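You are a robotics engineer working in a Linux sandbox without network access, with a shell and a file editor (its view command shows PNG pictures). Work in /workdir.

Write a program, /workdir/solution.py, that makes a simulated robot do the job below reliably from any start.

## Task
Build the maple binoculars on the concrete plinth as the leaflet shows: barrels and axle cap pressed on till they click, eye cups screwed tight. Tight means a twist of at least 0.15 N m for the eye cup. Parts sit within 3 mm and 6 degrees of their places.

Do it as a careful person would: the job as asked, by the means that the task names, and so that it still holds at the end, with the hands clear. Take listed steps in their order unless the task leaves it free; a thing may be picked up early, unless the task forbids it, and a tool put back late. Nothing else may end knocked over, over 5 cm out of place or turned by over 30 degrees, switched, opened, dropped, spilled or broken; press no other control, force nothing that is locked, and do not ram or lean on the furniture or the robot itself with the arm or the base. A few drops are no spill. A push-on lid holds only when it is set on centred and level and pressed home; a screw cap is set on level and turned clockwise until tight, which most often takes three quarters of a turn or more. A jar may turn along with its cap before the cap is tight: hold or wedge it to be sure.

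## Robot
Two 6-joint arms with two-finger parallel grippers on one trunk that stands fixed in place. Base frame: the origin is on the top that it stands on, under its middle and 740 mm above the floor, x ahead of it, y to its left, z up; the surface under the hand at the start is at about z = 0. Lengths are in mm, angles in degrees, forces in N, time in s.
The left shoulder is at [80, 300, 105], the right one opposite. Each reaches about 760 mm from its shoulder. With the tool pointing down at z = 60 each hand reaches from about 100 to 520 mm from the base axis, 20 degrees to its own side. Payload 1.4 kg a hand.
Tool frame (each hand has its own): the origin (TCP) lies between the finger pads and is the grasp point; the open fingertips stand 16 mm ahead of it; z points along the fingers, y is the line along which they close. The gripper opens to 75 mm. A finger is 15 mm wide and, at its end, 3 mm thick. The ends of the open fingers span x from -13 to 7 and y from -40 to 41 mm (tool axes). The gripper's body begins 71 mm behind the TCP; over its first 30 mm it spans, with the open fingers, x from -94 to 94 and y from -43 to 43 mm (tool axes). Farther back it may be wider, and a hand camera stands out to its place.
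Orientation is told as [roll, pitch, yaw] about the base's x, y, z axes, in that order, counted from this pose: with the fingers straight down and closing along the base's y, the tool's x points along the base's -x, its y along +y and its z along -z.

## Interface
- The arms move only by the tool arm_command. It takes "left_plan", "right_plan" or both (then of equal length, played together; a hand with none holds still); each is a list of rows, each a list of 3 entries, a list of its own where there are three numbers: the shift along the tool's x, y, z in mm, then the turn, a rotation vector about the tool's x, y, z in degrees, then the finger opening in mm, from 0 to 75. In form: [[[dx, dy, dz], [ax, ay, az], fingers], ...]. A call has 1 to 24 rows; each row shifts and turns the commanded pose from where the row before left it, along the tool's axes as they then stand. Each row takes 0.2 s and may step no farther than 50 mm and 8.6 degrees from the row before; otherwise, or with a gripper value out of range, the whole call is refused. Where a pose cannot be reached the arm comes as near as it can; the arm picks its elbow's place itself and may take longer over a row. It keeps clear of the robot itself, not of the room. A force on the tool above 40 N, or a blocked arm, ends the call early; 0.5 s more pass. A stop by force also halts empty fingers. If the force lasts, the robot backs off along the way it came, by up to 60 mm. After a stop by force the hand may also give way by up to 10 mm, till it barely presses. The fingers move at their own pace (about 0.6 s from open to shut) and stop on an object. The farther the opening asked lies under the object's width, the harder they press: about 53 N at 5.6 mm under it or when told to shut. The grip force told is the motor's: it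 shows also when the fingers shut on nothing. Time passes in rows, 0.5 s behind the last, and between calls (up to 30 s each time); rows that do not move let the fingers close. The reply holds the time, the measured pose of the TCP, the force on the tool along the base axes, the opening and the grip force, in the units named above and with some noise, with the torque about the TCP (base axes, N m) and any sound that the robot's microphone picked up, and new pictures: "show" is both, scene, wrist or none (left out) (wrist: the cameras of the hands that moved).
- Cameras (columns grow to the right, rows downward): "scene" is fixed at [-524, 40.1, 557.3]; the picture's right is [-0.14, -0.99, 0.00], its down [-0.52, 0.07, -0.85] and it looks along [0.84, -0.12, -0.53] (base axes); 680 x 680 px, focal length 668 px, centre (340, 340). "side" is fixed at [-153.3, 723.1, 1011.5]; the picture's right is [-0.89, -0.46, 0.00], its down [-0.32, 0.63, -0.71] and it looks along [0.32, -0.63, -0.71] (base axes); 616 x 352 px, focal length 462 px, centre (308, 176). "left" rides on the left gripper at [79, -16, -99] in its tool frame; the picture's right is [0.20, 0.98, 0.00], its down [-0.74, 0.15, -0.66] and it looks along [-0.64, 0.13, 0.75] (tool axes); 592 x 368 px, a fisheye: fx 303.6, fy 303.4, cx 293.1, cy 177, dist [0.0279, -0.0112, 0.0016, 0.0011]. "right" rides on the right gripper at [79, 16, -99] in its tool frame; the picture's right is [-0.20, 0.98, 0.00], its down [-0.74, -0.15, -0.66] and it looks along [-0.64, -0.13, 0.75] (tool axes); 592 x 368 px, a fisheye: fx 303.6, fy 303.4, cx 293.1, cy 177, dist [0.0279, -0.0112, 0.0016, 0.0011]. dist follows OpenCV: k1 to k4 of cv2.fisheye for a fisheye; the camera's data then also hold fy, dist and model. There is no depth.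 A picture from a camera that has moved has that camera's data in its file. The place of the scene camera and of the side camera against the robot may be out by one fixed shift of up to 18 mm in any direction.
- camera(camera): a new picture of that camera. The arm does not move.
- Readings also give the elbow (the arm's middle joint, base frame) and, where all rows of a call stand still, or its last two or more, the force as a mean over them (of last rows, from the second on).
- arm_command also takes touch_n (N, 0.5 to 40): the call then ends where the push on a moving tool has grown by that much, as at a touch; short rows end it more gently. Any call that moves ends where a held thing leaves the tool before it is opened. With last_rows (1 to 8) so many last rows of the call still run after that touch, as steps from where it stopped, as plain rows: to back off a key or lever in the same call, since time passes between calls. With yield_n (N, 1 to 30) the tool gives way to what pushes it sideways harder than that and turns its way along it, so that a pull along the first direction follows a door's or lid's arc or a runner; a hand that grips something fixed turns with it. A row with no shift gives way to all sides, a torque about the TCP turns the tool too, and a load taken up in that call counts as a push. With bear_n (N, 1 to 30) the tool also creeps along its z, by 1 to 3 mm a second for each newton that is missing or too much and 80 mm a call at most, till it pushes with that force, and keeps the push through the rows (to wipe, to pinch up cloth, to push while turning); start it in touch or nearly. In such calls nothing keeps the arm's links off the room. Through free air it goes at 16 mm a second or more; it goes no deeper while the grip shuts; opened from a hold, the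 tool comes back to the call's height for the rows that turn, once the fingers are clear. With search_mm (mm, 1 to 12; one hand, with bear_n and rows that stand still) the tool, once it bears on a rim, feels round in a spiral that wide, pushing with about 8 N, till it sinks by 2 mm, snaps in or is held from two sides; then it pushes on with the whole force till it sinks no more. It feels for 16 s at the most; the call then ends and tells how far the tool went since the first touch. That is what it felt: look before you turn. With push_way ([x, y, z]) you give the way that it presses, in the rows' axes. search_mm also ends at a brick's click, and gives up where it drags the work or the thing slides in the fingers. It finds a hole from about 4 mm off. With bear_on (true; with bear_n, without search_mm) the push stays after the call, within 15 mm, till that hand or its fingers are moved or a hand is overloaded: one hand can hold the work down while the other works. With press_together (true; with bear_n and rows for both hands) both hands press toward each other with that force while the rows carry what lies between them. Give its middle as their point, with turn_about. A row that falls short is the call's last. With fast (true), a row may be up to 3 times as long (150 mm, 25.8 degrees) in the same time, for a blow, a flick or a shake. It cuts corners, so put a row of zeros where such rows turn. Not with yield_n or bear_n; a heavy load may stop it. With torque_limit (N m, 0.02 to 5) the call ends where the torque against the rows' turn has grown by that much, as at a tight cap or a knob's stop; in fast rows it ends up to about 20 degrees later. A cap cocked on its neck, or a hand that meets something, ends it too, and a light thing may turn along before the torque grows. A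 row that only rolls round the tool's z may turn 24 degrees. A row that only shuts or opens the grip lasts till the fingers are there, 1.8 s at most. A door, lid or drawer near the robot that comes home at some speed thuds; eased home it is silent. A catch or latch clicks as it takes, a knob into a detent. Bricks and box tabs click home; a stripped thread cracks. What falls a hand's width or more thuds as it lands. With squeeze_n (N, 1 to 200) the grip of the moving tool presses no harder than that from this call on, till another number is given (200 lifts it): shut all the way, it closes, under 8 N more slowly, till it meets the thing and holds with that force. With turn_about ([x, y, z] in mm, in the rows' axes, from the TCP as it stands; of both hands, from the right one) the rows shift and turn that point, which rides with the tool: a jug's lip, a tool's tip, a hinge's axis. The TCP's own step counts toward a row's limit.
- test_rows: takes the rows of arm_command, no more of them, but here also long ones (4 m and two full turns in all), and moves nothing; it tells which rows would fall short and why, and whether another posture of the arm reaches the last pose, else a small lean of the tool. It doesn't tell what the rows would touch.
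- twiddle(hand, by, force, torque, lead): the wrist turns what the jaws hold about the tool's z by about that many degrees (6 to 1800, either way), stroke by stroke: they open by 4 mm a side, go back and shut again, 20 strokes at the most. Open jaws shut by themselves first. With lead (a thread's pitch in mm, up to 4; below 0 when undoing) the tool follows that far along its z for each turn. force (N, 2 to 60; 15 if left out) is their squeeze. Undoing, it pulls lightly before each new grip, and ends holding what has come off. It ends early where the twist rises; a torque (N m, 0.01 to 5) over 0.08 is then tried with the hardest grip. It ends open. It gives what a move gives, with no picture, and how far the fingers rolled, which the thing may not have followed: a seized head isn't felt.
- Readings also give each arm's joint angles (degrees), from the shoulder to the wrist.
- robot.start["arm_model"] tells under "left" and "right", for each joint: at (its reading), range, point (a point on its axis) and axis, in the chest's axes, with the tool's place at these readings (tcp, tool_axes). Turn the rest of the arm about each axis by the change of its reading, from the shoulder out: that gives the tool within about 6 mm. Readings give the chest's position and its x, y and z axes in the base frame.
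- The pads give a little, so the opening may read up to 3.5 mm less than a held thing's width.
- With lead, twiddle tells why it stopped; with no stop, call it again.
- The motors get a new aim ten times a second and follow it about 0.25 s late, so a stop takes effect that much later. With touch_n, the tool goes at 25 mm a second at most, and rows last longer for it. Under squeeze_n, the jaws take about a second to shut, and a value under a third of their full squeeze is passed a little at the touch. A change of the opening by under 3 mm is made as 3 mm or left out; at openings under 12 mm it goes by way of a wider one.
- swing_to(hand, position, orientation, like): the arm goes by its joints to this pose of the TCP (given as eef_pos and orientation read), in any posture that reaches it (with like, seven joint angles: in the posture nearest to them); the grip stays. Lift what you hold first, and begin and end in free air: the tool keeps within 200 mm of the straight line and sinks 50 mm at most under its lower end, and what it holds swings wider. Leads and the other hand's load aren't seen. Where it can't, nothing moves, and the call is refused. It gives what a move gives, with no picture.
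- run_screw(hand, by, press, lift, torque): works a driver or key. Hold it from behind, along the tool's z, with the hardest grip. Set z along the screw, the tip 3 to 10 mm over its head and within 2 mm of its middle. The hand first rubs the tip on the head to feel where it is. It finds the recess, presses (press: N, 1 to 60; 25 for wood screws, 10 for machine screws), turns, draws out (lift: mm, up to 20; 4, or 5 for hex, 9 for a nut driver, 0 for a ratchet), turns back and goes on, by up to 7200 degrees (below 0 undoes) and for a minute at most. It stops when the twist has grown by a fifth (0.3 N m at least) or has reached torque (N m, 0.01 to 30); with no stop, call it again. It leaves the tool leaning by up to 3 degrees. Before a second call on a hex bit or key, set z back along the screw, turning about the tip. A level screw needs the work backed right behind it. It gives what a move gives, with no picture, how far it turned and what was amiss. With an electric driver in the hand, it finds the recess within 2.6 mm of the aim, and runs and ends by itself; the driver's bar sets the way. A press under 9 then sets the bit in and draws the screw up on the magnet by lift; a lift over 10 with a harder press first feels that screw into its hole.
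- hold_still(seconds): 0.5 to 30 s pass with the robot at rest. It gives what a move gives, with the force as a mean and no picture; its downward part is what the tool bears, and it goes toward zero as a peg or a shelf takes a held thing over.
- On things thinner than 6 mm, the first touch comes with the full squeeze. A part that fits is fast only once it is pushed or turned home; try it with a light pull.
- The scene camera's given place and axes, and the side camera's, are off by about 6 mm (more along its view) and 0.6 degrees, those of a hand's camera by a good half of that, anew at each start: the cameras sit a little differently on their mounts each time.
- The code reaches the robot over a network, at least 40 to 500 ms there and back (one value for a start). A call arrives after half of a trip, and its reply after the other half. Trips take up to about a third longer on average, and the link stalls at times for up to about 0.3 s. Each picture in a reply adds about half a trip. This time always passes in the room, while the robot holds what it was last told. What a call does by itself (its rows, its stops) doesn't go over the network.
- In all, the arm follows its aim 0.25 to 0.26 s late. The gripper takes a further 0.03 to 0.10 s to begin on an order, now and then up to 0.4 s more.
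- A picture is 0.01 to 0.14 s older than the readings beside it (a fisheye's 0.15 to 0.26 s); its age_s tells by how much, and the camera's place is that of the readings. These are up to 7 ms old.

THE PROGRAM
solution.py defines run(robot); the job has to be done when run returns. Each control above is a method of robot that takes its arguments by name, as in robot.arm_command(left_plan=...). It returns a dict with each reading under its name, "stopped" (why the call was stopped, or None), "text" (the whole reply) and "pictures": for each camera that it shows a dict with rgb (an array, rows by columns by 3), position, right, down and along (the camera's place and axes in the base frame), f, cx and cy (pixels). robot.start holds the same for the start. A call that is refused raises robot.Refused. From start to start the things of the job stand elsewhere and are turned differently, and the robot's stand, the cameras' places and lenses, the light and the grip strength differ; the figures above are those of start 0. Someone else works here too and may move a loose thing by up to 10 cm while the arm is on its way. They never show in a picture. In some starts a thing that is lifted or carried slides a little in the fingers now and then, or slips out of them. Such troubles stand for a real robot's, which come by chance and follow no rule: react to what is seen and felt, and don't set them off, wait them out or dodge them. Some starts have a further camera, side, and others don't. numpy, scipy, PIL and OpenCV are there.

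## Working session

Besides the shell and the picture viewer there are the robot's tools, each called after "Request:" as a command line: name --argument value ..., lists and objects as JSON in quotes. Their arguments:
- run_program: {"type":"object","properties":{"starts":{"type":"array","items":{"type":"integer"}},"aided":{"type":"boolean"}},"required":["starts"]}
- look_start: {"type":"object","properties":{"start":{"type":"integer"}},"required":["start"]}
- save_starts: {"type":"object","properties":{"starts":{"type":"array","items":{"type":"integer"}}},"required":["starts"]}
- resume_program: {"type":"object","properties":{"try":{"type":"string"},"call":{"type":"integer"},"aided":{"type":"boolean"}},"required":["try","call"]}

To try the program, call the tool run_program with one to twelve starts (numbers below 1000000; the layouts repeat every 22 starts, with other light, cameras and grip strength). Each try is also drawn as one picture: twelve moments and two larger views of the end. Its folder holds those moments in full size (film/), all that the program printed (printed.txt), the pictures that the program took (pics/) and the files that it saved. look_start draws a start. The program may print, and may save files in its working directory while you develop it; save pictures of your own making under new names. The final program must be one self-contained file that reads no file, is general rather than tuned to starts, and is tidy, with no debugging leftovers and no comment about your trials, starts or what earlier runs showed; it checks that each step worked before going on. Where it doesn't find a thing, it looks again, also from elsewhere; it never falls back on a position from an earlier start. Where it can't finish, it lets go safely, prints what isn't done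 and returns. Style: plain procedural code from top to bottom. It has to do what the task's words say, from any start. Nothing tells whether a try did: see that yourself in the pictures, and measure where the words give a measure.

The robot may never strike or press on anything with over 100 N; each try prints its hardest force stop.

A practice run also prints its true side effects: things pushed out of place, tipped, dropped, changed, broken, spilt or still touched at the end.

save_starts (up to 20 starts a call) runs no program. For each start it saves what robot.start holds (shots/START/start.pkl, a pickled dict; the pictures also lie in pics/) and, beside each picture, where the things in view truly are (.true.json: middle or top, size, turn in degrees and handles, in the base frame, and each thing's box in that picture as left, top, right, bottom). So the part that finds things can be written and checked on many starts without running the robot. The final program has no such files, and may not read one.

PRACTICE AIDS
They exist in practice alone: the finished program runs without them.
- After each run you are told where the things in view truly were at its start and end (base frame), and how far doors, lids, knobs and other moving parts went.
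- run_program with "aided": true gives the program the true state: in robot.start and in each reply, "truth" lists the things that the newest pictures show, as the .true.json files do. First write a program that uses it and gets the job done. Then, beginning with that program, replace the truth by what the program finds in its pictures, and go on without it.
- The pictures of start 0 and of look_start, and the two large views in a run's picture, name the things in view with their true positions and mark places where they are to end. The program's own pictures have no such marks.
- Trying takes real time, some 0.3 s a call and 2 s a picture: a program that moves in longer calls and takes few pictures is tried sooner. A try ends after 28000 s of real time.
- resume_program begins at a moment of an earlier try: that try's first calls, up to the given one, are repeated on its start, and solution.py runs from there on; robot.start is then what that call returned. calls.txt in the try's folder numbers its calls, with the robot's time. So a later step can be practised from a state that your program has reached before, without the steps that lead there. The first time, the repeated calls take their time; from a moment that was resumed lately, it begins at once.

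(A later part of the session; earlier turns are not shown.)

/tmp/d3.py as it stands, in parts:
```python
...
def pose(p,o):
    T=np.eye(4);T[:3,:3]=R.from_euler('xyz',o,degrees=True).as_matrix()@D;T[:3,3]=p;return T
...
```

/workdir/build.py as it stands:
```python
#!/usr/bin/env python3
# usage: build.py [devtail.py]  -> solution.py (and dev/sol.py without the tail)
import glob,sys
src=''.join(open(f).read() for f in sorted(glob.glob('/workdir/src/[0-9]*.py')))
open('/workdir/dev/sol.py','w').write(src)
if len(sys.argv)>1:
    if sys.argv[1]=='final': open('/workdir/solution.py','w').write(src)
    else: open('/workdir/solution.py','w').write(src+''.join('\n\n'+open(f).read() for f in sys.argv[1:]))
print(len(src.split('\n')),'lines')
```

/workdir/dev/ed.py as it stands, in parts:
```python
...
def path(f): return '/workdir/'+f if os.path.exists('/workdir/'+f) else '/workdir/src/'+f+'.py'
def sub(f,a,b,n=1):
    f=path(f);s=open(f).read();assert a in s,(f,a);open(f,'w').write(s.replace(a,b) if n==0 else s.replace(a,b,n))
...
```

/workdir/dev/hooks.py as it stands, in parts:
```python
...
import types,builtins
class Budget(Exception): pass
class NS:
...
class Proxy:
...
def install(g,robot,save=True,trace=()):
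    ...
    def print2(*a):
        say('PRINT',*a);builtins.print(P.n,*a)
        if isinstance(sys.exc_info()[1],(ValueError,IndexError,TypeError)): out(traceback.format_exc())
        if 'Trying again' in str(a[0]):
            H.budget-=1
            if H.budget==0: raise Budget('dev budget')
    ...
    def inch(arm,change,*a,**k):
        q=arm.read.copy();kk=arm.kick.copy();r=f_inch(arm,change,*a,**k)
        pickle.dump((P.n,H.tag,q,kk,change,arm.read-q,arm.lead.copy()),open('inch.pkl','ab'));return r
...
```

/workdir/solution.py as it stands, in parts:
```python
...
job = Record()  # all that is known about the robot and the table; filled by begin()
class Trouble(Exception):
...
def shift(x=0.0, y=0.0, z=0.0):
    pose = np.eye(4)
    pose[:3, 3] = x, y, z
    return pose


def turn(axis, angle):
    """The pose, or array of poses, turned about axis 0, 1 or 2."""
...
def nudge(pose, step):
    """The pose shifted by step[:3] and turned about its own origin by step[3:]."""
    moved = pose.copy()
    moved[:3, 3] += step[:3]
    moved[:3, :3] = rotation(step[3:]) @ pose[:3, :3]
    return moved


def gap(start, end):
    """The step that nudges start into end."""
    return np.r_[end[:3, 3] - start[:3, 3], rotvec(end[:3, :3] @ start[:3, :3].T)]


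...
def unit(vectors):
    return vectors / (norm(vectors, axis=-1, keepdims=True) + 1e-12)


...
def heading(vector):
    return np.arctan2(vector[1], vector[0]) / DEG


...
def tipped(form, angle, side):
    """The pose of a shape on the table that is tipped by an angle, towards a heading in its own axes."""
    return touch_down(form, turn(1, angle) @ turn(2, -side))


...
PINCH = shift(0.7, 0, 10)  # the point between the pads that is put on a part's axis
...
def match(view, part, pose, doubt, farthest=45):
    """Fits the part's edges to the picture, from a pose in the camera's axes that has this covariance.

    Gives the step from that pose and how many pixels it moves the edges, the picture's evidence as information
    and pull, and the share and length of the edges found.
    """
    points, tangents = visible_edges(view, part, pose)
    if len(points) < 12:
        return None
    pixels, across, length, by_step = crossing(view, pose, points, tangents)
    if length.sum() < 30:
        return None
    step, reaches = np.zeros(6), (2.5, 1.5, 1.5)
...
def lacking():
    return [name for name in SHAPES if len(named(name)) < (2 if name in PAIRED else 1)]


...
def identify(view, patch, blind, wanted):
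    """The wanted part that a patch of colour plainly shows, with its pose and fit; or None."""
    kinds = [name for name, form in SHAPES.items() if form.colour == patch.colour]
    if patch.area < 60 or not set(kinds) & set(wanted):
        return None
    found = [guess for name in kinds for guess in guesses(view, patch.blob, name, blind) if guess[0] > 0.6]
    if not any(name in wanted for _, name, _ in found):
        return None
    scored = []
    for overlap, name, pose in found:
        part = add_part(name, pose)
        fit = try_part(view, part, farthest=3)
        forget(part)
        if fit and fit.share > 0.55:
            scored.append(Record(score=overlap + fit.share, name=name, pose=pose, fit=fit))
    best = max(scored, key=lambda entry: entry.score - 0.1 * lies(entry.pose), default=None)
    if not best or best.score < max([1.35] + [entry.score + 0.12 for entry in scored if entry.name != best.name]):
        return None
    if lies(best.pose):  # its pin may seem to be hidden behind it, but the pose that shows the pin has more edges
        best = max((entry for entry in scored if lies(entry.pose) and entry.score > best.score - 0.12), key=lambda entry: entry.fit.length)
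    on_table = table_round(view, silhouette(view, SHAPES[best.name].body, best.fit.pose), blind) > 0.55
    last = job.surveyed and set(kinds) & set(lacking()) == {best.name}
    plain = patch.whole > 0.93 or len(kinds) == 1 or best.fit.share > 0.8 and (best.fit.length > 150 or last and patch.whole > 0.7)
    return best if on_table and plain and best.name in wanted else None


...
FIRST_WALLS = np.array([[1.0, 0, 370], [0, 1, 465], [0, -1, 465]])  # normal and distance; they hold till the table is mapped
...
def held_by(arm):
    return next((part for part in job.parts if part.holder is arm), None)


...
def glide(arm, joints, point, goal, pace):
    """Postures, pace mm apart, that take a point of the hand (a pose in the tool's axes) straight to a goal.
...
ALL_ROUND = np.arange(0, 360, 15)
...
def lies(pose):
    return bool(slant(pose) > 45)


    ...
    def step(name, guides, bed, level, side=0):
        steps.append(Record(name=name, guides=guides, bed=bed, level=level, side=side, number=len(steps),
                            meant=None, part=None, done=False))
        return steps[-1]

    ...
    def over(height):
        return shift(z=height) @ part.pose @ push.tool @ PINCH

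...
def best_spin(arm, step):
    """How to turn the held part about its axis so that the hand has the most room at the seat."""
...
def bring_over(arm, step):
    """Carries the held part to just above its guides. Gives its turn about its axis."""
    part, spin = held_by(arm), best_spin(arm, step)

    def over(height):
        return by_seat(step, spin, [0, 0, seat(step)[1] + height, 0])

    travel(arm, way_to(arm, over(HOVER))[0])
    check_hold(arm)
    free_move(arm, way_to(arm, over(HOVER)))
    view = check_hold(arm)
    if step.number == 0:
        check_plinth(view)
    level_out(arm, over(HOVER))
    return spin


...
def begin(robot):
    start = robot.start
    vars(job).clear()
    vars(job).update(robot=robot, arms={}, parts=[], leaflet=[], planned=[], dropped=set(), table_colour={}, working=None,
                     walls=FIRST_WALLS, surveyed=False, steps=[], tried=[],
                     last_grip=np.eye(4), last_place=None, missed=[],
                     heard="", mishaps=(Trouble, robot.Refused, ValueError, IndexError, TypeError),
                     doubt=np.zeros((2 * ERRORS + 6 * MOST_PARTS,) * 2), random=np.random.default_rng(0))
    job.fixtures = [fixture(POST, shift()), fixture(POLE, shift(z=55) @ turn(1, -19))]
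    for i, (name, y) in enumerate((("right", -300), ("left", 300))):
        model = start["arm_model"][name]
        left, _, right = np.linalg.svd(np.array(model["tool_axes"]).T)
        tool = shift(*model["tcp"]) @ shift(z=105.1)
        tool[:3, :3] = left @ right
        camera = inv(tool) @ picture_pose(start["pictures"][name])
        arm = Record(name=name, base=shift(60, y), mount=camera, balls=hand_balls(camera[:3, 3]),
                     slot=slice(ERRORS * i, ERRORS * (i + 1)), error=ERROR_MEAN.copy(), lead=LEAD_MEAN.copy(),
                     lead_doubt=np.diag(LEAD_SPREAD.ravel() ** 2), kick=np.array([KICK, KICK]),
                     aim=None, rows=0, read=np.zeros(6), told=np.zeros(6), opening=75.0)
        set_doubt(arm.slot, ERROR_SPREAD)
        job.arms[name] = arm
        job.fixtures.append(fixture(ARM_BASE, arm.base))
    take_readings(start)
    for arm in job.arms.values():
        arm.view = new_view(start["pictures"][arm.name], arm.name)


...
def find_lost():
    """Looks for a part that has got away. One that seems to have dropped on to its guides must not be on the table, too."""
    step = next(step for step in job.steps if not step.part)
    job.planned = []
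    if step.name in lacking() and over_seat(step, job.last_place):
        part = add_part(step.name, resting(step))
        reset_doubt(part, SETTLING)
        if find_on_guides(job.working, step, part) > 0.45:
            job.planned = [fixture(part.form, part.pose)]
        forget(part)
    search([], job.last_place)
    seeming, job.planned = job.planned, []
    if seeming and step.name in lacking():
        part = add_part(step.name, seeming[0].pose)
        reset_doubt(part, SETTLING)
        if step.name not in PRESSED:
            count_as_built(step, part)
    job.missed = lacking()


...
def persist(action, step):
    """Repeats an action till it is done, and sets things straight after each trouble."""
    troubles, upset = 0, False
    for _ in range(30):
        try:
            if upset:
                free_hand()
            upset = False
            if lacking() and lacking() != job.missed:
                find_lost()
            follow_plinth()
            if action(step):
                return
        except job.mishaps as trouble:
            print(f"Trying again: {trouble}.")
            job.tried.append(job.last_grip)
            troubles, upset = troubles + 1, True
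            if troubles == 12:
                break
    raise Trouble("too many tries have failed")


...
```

```bash
cd /workdir; cat src/6_survey.py
```

```text
# ---------------------------------------------------------------- the table

CELL = 8
CELL_AXES = np.arange(-300, 1100, CELL), np.arange(-1000, 900, CELL)
CELLS = grid(*CELL_AXES, [0])
MAP_SHAPE = tuple(len(axis) for axis in CELL_AXES)


def cell_colours(view, z=0):
    """The colour that each cell of the table shows at the height z (-1 if it is not in view), and its pixel."""
    pixels = project(view, apply(inv(view.pose), CELLS + z * UP))
    open_to = within(view, pixels, 2) & (sample(view.hand, pixels) == 0)
    return np.where(open_to, sample(view.colours, pixels).astype(int), -1), pixels


def bare_cells(view):
    colours, pixels = cell_colours(view)
    plain = cv2.erode((view.colours == COLOUR_INDEX["table"]).astype(np.uint8), np.ones((3, 3)))
    return (colours >= 0) & (sample(plain, pixels) > 0) & (norm(CELLS - view.pose[:3, 3], axis=1) < 4 * view.pose[2, 3])


def map_table(views):
    """Outlines the table top. Its sides that face away from the robot count as walls."""
    bare = np.any([bare_cells(view) for view in views], 0).reshape(MAP_SHAPE).astype(np.uint8)
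    _, labels, sizes, _ = cv2.connectedComponentsWithStats(cv2.morphologyEx(bare, cv2.MORPH_OPEN, np.ones((4, 4))))
    cells = CELLS[((labels > 0) & (sizes[labels, 4] > 0.1 * sizes[1:, 4].max())).ravel(), :2]
    sides = ConvexHull(cells).equations
    job.inland = -(CELLS[:, :2] @ sides[:, :2].T + sides[:, 2]).max(1)
    job.walls = sides[sides[:, 0] > -0.3] * [1, 1, -1] - [0, 0, 5]


def board_pose(x, y, yaw):
    return shift(x, y) @ turn(2, yaw) @ turn(1, BOARD_LEAN)


def find_leaflet(views):
    """Places the leaflet's board where the pictures show white on it and bare table round its foot."""
    def evidence(z):
        white, bare = np.zeros((2, len(CELLS)), np.float32)
        for view in views:
            colours, pixels = cell_colours(view, z)
            bright = np.log(sample(view.tone[..., 1], pixels)) > view.light + 0.25
            white += (colours > 0) & (colours <= COLOUR_INDEX["concrete"]) & bright
            bare += colours == COLOUR_INDEX["table"]
        return (np.minimum(white, 3) / 3 - 3 * np.minimum(bare, 2) / 2).reshape(MAP_SHAPE), np.minimum(bare, 1).reshape(MAP_SHAPE)

    across = np.linspace(-0.48, 0.48, 13) * BOARD_WIDTH
    probes = [(evidence(z)[0], grid([z * np.tan(BOARD_LEAN * DEG) + 4], across)) for z in (10, 60, 120, 190, 250)]
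    around = np.vstack([grid([-8, -24], across), grid([10, 40], np.array([-1, 1]) * (BOARD_WIDTH / 2 + 12))])
    probes.append((evidence(0)[1], around))
    best = (-np.inf, None)
    for yaw in np.arange(-80, 80, 1.5):
        score = np.zeros(MAP_SHAPE, np.float32)
        for image, points in probes:
            for step in np.round(points @ turn(2, yaw)[:2, :2].T / CELL).astype(int):
                score += np.roll(image, -step, (0, 1))
        score = np.where(job.inland > 0, score.ravel(), -np.inf)
        if score.max() > best[0]:
            best = (score.max(), (*CELLS[score.argmax(), :2], yaw))
    x, y, yaw = best[1]
    job.leaflet = [fixture(BOARD, board_pose(x, y, yaw)), fixture(STAND, shift(x, y) @ turn(2, yaw))]


def free_room(ignore=None):
    """How far each cell of the table top lies from its edge and from all that stands on it."""
    room, top = job.inland.copy(), job.inland > 0
    for thing in job.parts + job.fixtures + job.leaflet:
        if not thing.holder and thing is not ignore:
            for z in (5, 25):
                room[top] = np.minimum(room[top], distance_to(thing.form.layers, apply(inv(thing.pose), CELLS[top] + z * UP)))
    return room


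def label_sign(views):
    """How plainly the pictures show the red label on the plinth's -y side (above 0) or on its +y side."""
    plinth, total = named("plinth")[0], 0
    for view, side in itertools.product(views, (-1, 1)):
        place_camera(view)
        pose, redness = seen_pose(view, plinth), []
        for along in (np.arange(-18, 19, 4), np.r_[-70:-39:6, 40:71:6]):
            points = grid(along, [side * 45.4], (13, 16, 19))
            pixels = project(view, apply(pose, points[in_sight(view, plinth, pose, points)]))
            if len(pixels) > 12:
                tone = sample(view.tone, pixels)
                redness.append(np.percentile(np.log(tone[:, 0] / tone[:, 1]), 60))
        eye = inv(pose)[:3, 3]
        if len(redness) == 2 and side * unit(eye)[1] > 0.3:
            total -= side * np.clip((redness[0] - redness[1] - 0.1) / 0.1, -1, 2) * min(1, 300 / norm(eye))
    return total


# ---------------------------------------------------------------- looking round

def outlook(arm, azimuth, radius, z, tilt, aside=0, roll=0):
    """Postures with the hand at a place round the arm's base. Angles count towards the robot's middle."""
    inward = -np.sign(arm.base[1, 3])
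    hand = turn(1, -np.asarray(tilt)) @ DOWN @ turn(0, inward * np.asarray(aside)) @ turn(2, inward * np.asarray(roll))
    hand[..., 0, 3], hand[..., 2, 3] = radius, z
    return solve(np.eye(4), turn(2, inward * np.asarray(azimuth)) @ hand)


def park(arm):
    """Draws the arm back over its own base."""
    rests = outlook(arm, np.array([0, 20, -20, -40]), 150, 165, 5)
    arm.rest = rests[np.argmax(np.minimum(clearance(arm, rests, 75), 20))]
    if np.abs(arm.rest - posture(arm)).max() > 3:
        travel(arm, arm.rest)


def draw_back(arm):
    """The first move, when nothing is known of the room: straight back towards the base."""
    arm.rest = np.r_[posture(arm)[0], outlook(arm, 0, 150, 165, 5)[1:]]
    free_move(arm, between(posture(arm), arm.rest))


def look_round(arm):
    """Pictures from close to the arm's base, turned every way so that its errors show. A wall may stand on its outer side."""
    views = []
    for place in ((40, 190, 190, 20, 10, 15), (80, 200, 200, 25, -10, 10), (35, 215, 230, 35, 15, 40),
                  (20, 165, 170, 10, -15, -30), (-5, 210, 220, 30, 0, -20), (0, 170, 170, 10, 15, 55)):
        goal = outlook(arm, *place)
        if slack(arm, goal) > 2 and clearance(arm, goal[None], 75)[0] > 5:
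            travel(arm, goal)
            views.append(look(arm, searching=True))
    park(arm)
    return views


def study(views):
    """Makes a new map of the parts from these pictures. Gives the length of the edges that agree with it."""
    for part in list(job.parts):
        forget(part)
    for view in views + views:
        read_view(view)
    return sum(fit.length for view in views for fit in view.seen.values())


def calibrate(arm, views):
    """Learns an arm's errors on a map of its own. The first picture sways the outcome, so several are tried."""
    outcomes = []
    for first in range(3):
        arm.error = ERROR_MEAN.copy()
        set_doubt(arm.slot, ERROR_SPREAD)
        outcomes.append((study(views[first:] + views[:first]), arm.error, job.doubt[arm.slot, arm.slot].copy()))
    for part in list(job.parts):
        forget(part)
    _, arm.error, doubt = max(outcomes, key=lambda outcome: outcome[0])
    job.doubt[arm.slot, arm.slot] = 3 * doubt


def survey():
    """Learns each arm's errors, then makes one map from all the pictures."""
    views = []
    for arm in job.arms.values():
        draw_back(arm)
    for arm in job.arms.values():
        own = look_round(arm)
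        calibrate(arm, own)
        views += own
    study(views)
    fixed = [new_view(picture, name) for name, picture in job.robot.start["pictures"].items() if name not in job.arms]
    map_table(views + fixed)
    find_leaflet(views)
    job.surveyed = True
    search(views + fixed)
    if "plinth" in lacking():
        raise Trouble("the plinth is not to be found")
    face_label(views)


def face_label(views):
    """Turns the plinth's axes so that the label is on its -y side, with more pictures if need be."""
    plinth = named("plinth")[0]
    for x, y in ((0, 90), (0, -90), (60, 60), (-60, -60), (60, -60), (-60, 60)):
        if abs(label_sign(views)) > 1.5:
            break
        views = views + look_over(np.exp(-norm(CELLS - apply(plinth.pose, np.array([x, y, 0])), axis=1) / 15))
    if abs(label_sign(views)) < 0.5:
        raise Trouble("the plinth's label is not to be seen")
    plinth.pose = plinth.pose @ turn(2, 0 if label_sign(views) > 0 else 180)


def best_outlooks(weights, views):
    """Arms and free postures, away from these views, from which a picture shows most of the weighted cells well."""
    chosen = job.random.choice(len(CELLS), 200, p=weights / weights.sum())
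    found = []
    for arm in job.arms.values():
        places = grid(np.arange(-75, 110, 15), np.arange(130, 660, 55), (125, 170, 230), (-15, 5, 25, 45), (0,), (-45, 0, 45))
        goals = outlook(arm, *places.T)
        goals = goals[slack(arm, goals) > 4]
        tools = tool_pose(arm, goals)
        gain = well_seen(arm.view, apply(inv(tools @ mount(arm)), CELLS[chosen])).sum(1)
        gain *= tools[:, 1, 3] * np.sign(arm.base[1, 3]) > -60
        for view in views:
            gain *= 1 - 0.7 * np.exp(-(norm((tools @ mount(arm) - view.pose)[:, :3, 3], axis=1) / 60) ** 2)
        gain /= 1 + np.abs((goals - posture(arm)) / STRIDE).max(1) / 60 + 0.5 * (arm is not job.working)
        order = np.argsort(-gain)[:400]
        order = order[(clearance(arm, goals[order], 75) > 25) & (lowest(arm, goals[order]) > TALLEST_PART + 15)][:4]
        found += [(gain[i], arm, goals[i]) for i in order]
    return [entry[1:] for entry in sorted(found, key=lambda entry: -entry[0])]


def look_over(weights, views=()):
    """Takes a new picture of the weighted cells. Gives a list of that view, or an empty one if no arm gets there."""
    for arm, goal in best_outlooks(weights, views):
        try:
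            take_over(arm)
            arm.opening = 75.0
            travel(arm, goal)
        except Trouble:
            continue
        return [look(arm, searching=True)]
    return []


def well_seen(view, seen):
    """How good a picture gives of points in the camera's axes, from 0 to 1."""
    pixels = project(view, seen)
    open_to = within(view, pixels, 25) & (sample(cv2.dilate(view.hand, np.ones((31, 31))), pixels) == 0)
    return open_to * np.clip((400 - norm(seen, axis=-1)) / 150, 0, 1)


def hints(view):
    """How strongly each cell is suggested by a patch of about the size and colour of a lacking part."""
    strength = np.zeros(len(CELLS))
    for patch in patches(view, lacking())[0]:
        spot = on_level(view, patch.pixel, 8)
        size = np.sqrt(patch.area / np.pi) * norm(spot - view.pose[:3, 3]) / view.focal[0]
        if any(SHAPES[name].colour == patch.colour and 0.35 < size / SHAPES[name].size < 1.3 for name in lacking()):
            strength += np.exp(-(norm(CELLS - spot, axis=1) / 25) ** 2)
    return strength


def search(views, near=None, tries=25):
    """Looks where the pictures hint at a part or have not shown bare table, till no part is lacking."""
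    interest = np.ones(len(CELLS)) if near is None else 0.01 + np.exp(-(norm(CELLS[:, :2] - near[:2], axis=1) / 120) ** 2)
    interest *= np.min([norm(CELLS - arm.base[:3, 3], axis=1) for arm in job.arms.values()], 0) < 760
    hinted = [(view, hints(view)) for view in views if lacking()]
    for view in views:
        interest *= np.where(bare_cells(view), 0.05 if view.arm else 0.3, 1)
    for _ in range(tries):
        if not lacking():
            return
        weights = (interest + 30 * sum(strength for _, strength in hinted)) * (free_room() > 15)
        sought = lacking()
        for view in look_over(weights, [old for old, _ in hinted]):
            left = np.where(bare_cells(view), 0.03, 1 - 0.7 * well_seen(view, apply(inv(view.pose), CELLS)))
            interest *= left
            hinted = [(old, strength * left * (lacking() == sought or hints(old) > 0.01)) for old, strength in hinted]
            hinted.append((view, 0.3 * left * hints(view)))


def take_over(arm):
    """Gets the other arm out of the way of this one."""
    if job.working is not arm:
        park(other_arm(arm))
    job.working = arm
```

```bash
cd /workdir; cp -r src /tmp/src_bak12; cat dev/ed.py; python3 - <<'E'
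import sys;sys.path.insert(0,'dev')
from ed import *
sub('9_run','''                     walls=FIRST_WALLS, surveyed=False, steps=[], tried=[],
                     last_grip=np.eye(4), last_place=None, missed=[],
                     heard="", mishaps=(Trouble, robot.Refused, ValueError, IndexError, TypeError),
''','''                     walls=FIRST_WALLS, surveyed=False, steps=[], tried=[], last_grip=np.eye(4), last_place=None, missed=[], heard="",
''')
sub('9_run','except job.mishaps as trouble','except Exception as trouble',0)
sub('9_run','step = next(step for step in job.steps if not step.part)','step = next((step for step in job.steps if not step.part), job.steps[-1])')
E
sed -i 's/^class Budget(Exception)/class Budget(BaseException)/' dev/hooks.py; sed -i 's/isinstance(sys.exc_info()\[1\],(ValueError,IndexError,TypeError))/sys.exc_info()[1] is not None and not isinstance(sys.exc_info()[1],S.Trouble)/' dev/hooks.py
./build.py final; awk '{ if (length($0)>130) print FILENAME": "FNR": "length($0) }' solution.py; python3 - <<'E'
import ast,re,collections
src=open('/workdir/solution.py').read();t=ast.parse(src)
names=collections.Counter(n.id for n in ast.walk(t) if isinstance(n,ast.Name) and isinstance(n.ctx,ast.Load))
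for n in t.body:
    if isinstance(n,ast.FunctionDef) and not names[n.name]: print('unused fn',n.name)
    if isinstance(n,ast.Assign):
        for x in ast.walk(n.targets[0]):
            if isinstance(x,ast.Name) and not names[x.id]: print('unused const',x.id)
for f in ast.walk(t):
    if isinstance(f,ast.FunctionDef):
        loads={n.id for n in ast.walk(f) if isinstance(n,ast.Name) and isinstance(n.ctx,ast.Load)}
        stores={n.id for n in ast.walk(f) if isinstance(n,ast.Name) and isinstance(n.ctx,ast.Store)}|{a.arg for a in f.args.args}
        u=stores-loads-{'_'}
        if u: print(f.name,'unused locals',u)
attr_l={n.attr for n in ast.walk(t) if isinstance(n,ast.Attribute) and isinstance(n.ctx,ast.Load)}
attr_s={n.attr for n in ast.walk(t) if isinstance(n,ast.Attribute) and isinstance(n.ctx,ast.Store)}|{k.arg for n in ast.walk(t) if isinstance(n,ast.Call) and getattr(n.func,'id',getattr(n.func,'attr',''))in('Record','update') for k in n.keywords}
print('attrs never read',attr_s-attr_l)
import builtins
defined={n.name for n in ast.walk(t) if isinstance(n,(ast.FunctionDef,ast.ClassDef))}|{n.id for n in ast.walk(t) if isinstance(n,ast.Name) and isinstance(n.ctx,ast.Store)}|{a.arg for n in ast.walk(t) if isinstance(n,ast.arguments) for a in n.args}|{(a.asname or a.name) for n in ast.walk(t) if isinstance(n,(ast.Import,ast.ImportFrom)) for a in n.names}|{'trouble'}
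print('undefined',set(names)-defined-set(dir(builtins)))
E
```

```text
import os
def path(f): return '/workdir/'+f if os.path.exists('/workdir/'+f) else '/workdir/src/'+f+'.py'
def sub(f,a,b,n=1):
    f=path(f);s=open(f).read();assert a in s,(f,a);open(f,'w').write(s.replace(a,b) if n==0 else s.replace(a,b,n))
def cut(f,a,b,new):
    f=path(f);s=open(f).read();i=s.index(a);j=s.index(b,i+1) if b else len(s);open(f,'w').write(s[:i]+new+s[j:])
2638 lines
solution.py: 957: 139
solution.py: 960: 131
solution.py: 1323: 132
solution.py: 1995: 135
solution.py: 2097: 136
solution.py: 2482: 134
unused fn run
bring_over unused locals {'part'}
attrs never read {'step'}
undefined set()
```

```bash
cd /workdir; for n in 957 960 1323 1995 2097 2482; do sed -n ${n}p solution.py; done; grep -n "\.step\b\|step=step" src/*.py dev/hooks.py | cut -c1-160
```

```text
        best = max((entry for entry in scored if lies(entry.pose) and entry.score > best.score - 0.12), key=lambda entry: entry.fit.length)
    plain = patch.whole > 0.93 or len(kinds) == 1 or best.fit.share > 0.8 and (best.fit.length > 150 or last and patch.whole > 0.7)
    inch(arm, changes[np.argmin(norm(miss - changes @ rates.T, axis=1) ** 2 + caution * norm(scatter, axis=1) ** 2 + 100 * beyond)])
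        return np.vstack([shift(*spot) @ turn(2, ALL_ROUND[::2]) @ tipped(part.form, lean, heading(-pose[2])) for lean in (0, 14, 28)])
    path = np.vstack([down, down[-1:], down[-1:], glide(arm, down[-1], PINCH, shift(*push.track + 12 * unit(push.track)) @ over(0), 4)])
                     walls=FIRST_WALLS, surveyed=False, steps=[], tried=[], last_grip=np.eye(4), last_place=None, missed=[], heard="",
src/3_see.py:304:    return Record(step=step, pose=nudge(pose, step), information=information, pull=pull,
dev/hooks.py:74:            if h.number in v.seen: t='HELD %d%% step %s'%(100*v.seen[h.number].share,M@v.seen[h.number].step)+(' SLID' if S.norm(S.gap(hp,h.pose
dev/hooks.py:102:    def st(arm,step,*a,**k): H.step=step;H.tag=step.name;return step.name
dev/hooks.py:104:        arm,part=grip.arm,grip.part;H.tag='pick '+part.name;H.step=None;T=part.pose@grip.tool
dev/hooks.py:153:    g['amend']=amend;H.step=None
```

```bash
cd /workdir; python3 - <<'E'
import sys;sys.path.insert(0,'dev')
from ed import *
sub('3_see','return Record(step=step, pose=nudge(pose, step), information=information, pull=pull,','return Record(pose=nudge(pose, step), information=information, pull=pull,')
sub('3_see','''    Gives the step from that pose and how many pixels it moves the edges, the picture's evidence as information
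    and pull, and the share and length of the edges found.''','''    Gives the fitted pose and how many pixels the edges have moved, the picture's evidence as information
    and pull, and the share and length of the edges found.''')
sub('dev/hooks.py','M@v.seen[h.number].step)','M@S.gap(hp,v.seen[h.number].pose))')
sub('4_find','''        best = max((entry for entry in scored if lies(entry.pose) and entry.score > best.score - 0.12), key=lambda entry: entry.fit.length)
''','''        rivals = [entry for entry in scored if lies(entry.pose) and entry.score > best.score - 0.12]
        best = max(rivals, key=lambda entry: entry.fit.length)
''')
sub('4_find','''    last = job.surveyed and set(kinds) & set(lacking()) == {best.name}
    plain = patch.whole > 0.93 or len(kinds) == 1 or best.fit.share > 0.8 and (best.fit.length > 150 or last and patch.whole > 0.7)
''','''    last = job.surveyed and set(kinds) & set(lacking()) == {best.name} and patch.whole > 0.7
    plain = patch.whole > 0.93 or len(kinds) == 1 or best.fit.share > 0.8 and (best.fit.length > 150 or last)
''')
sub('5_move','''    inch(arm, changes[np.argmin(norm(miss - changes @ rates.T, axis=1) ** 2 + caution * norm(scatter, axis=1) ** 2 + 100 * beyond)])
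''','''    cost = norm(miss - changes @ rates.T, axis=1) ** 2 + caution * norm(scatter, axis=1) ** 2 + 100 * beyond
    inch(arm, changes[cost.argmin()])
''')
sub('8_build','''        return np.vstack([shift(*spot) @ turn(2, ALL_ROUND[::2]) @ tipped(part.form, lean, heading(-pose[2])) for lean in (0, 14, 28)])
''','''        leaning = [tipped(part.form, lean, heading(-pose[2])) for lean in (0, 14, 28)]
        return np.vstack([shift(*spot) @ turn(2, ALL_ROUND[::2]) @ rest for rest in leaning])
''')
sub('8_build','''    path = np.vstack([down, down[-1:], down[-1:], glide(arm, down[-1], PINCH, shift(*push.track + 12 * unit(push.track)) @ over(0), 4)])
''','''    along = glide(arm, down[-1], PINCH, shift(*push.track + 12 * unit(push.track)) @ over(0), 4)
    path = np.vstack([down, down[-1:], down[-1:], along])
''')
sub('8_build','''    part, spin = held_by(arm), best_spin(arm, step)
''','''    spin = best_spin(arm, step)
''')
sub('9_run','''    vars(job).update(robot=robot, arms={}, parts=[], leaflet=[], planned=[], dropped=set(), table_colour={}, working=None,
                     walls=FIRST_WALLS, surveyed=False, steps=[], tried=[], last_grip=np.eye(4), last_place=None, missed=[], heard="",
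                     doubt=''','''    vars(job).update(robot=robot, arms={}, working=None, heard="", table_colour={}, walls=FIRST_WALLS, surveyed=False,
                     parts=[], leaflet=[], planned=[], steps=[],
                     dropped=set(), missed=[], tried=[], last_grip=np.eye(4), last_place=None,
                     doubt=''')
E
./build.py final; awk '{ if (length($0)>128) print FILENAME": "FNR": "length($0) }' solution.py; python3 -c "
import importlib.util as u;s=u.spec_from_file_location('s','solution.py');m=u.module_from_spec(s);s.loader.exec_module(m);print('ok')"; grep -n "open(\|import " solution.py | head -20; cp solution.py /tmp/final_A.py
```

```text
2643 lines
solution.py: 1401: 130
solution.py: 1739: 130
ok
10:import itertools
11:from types import SimpleNamespace as Record
13:import cv2
14:import numpy as np
15:from numpy.linalg import inv, norm
16:from scipy.linalg import block_diag
17:from scipy.spatial import ConvexHull
```

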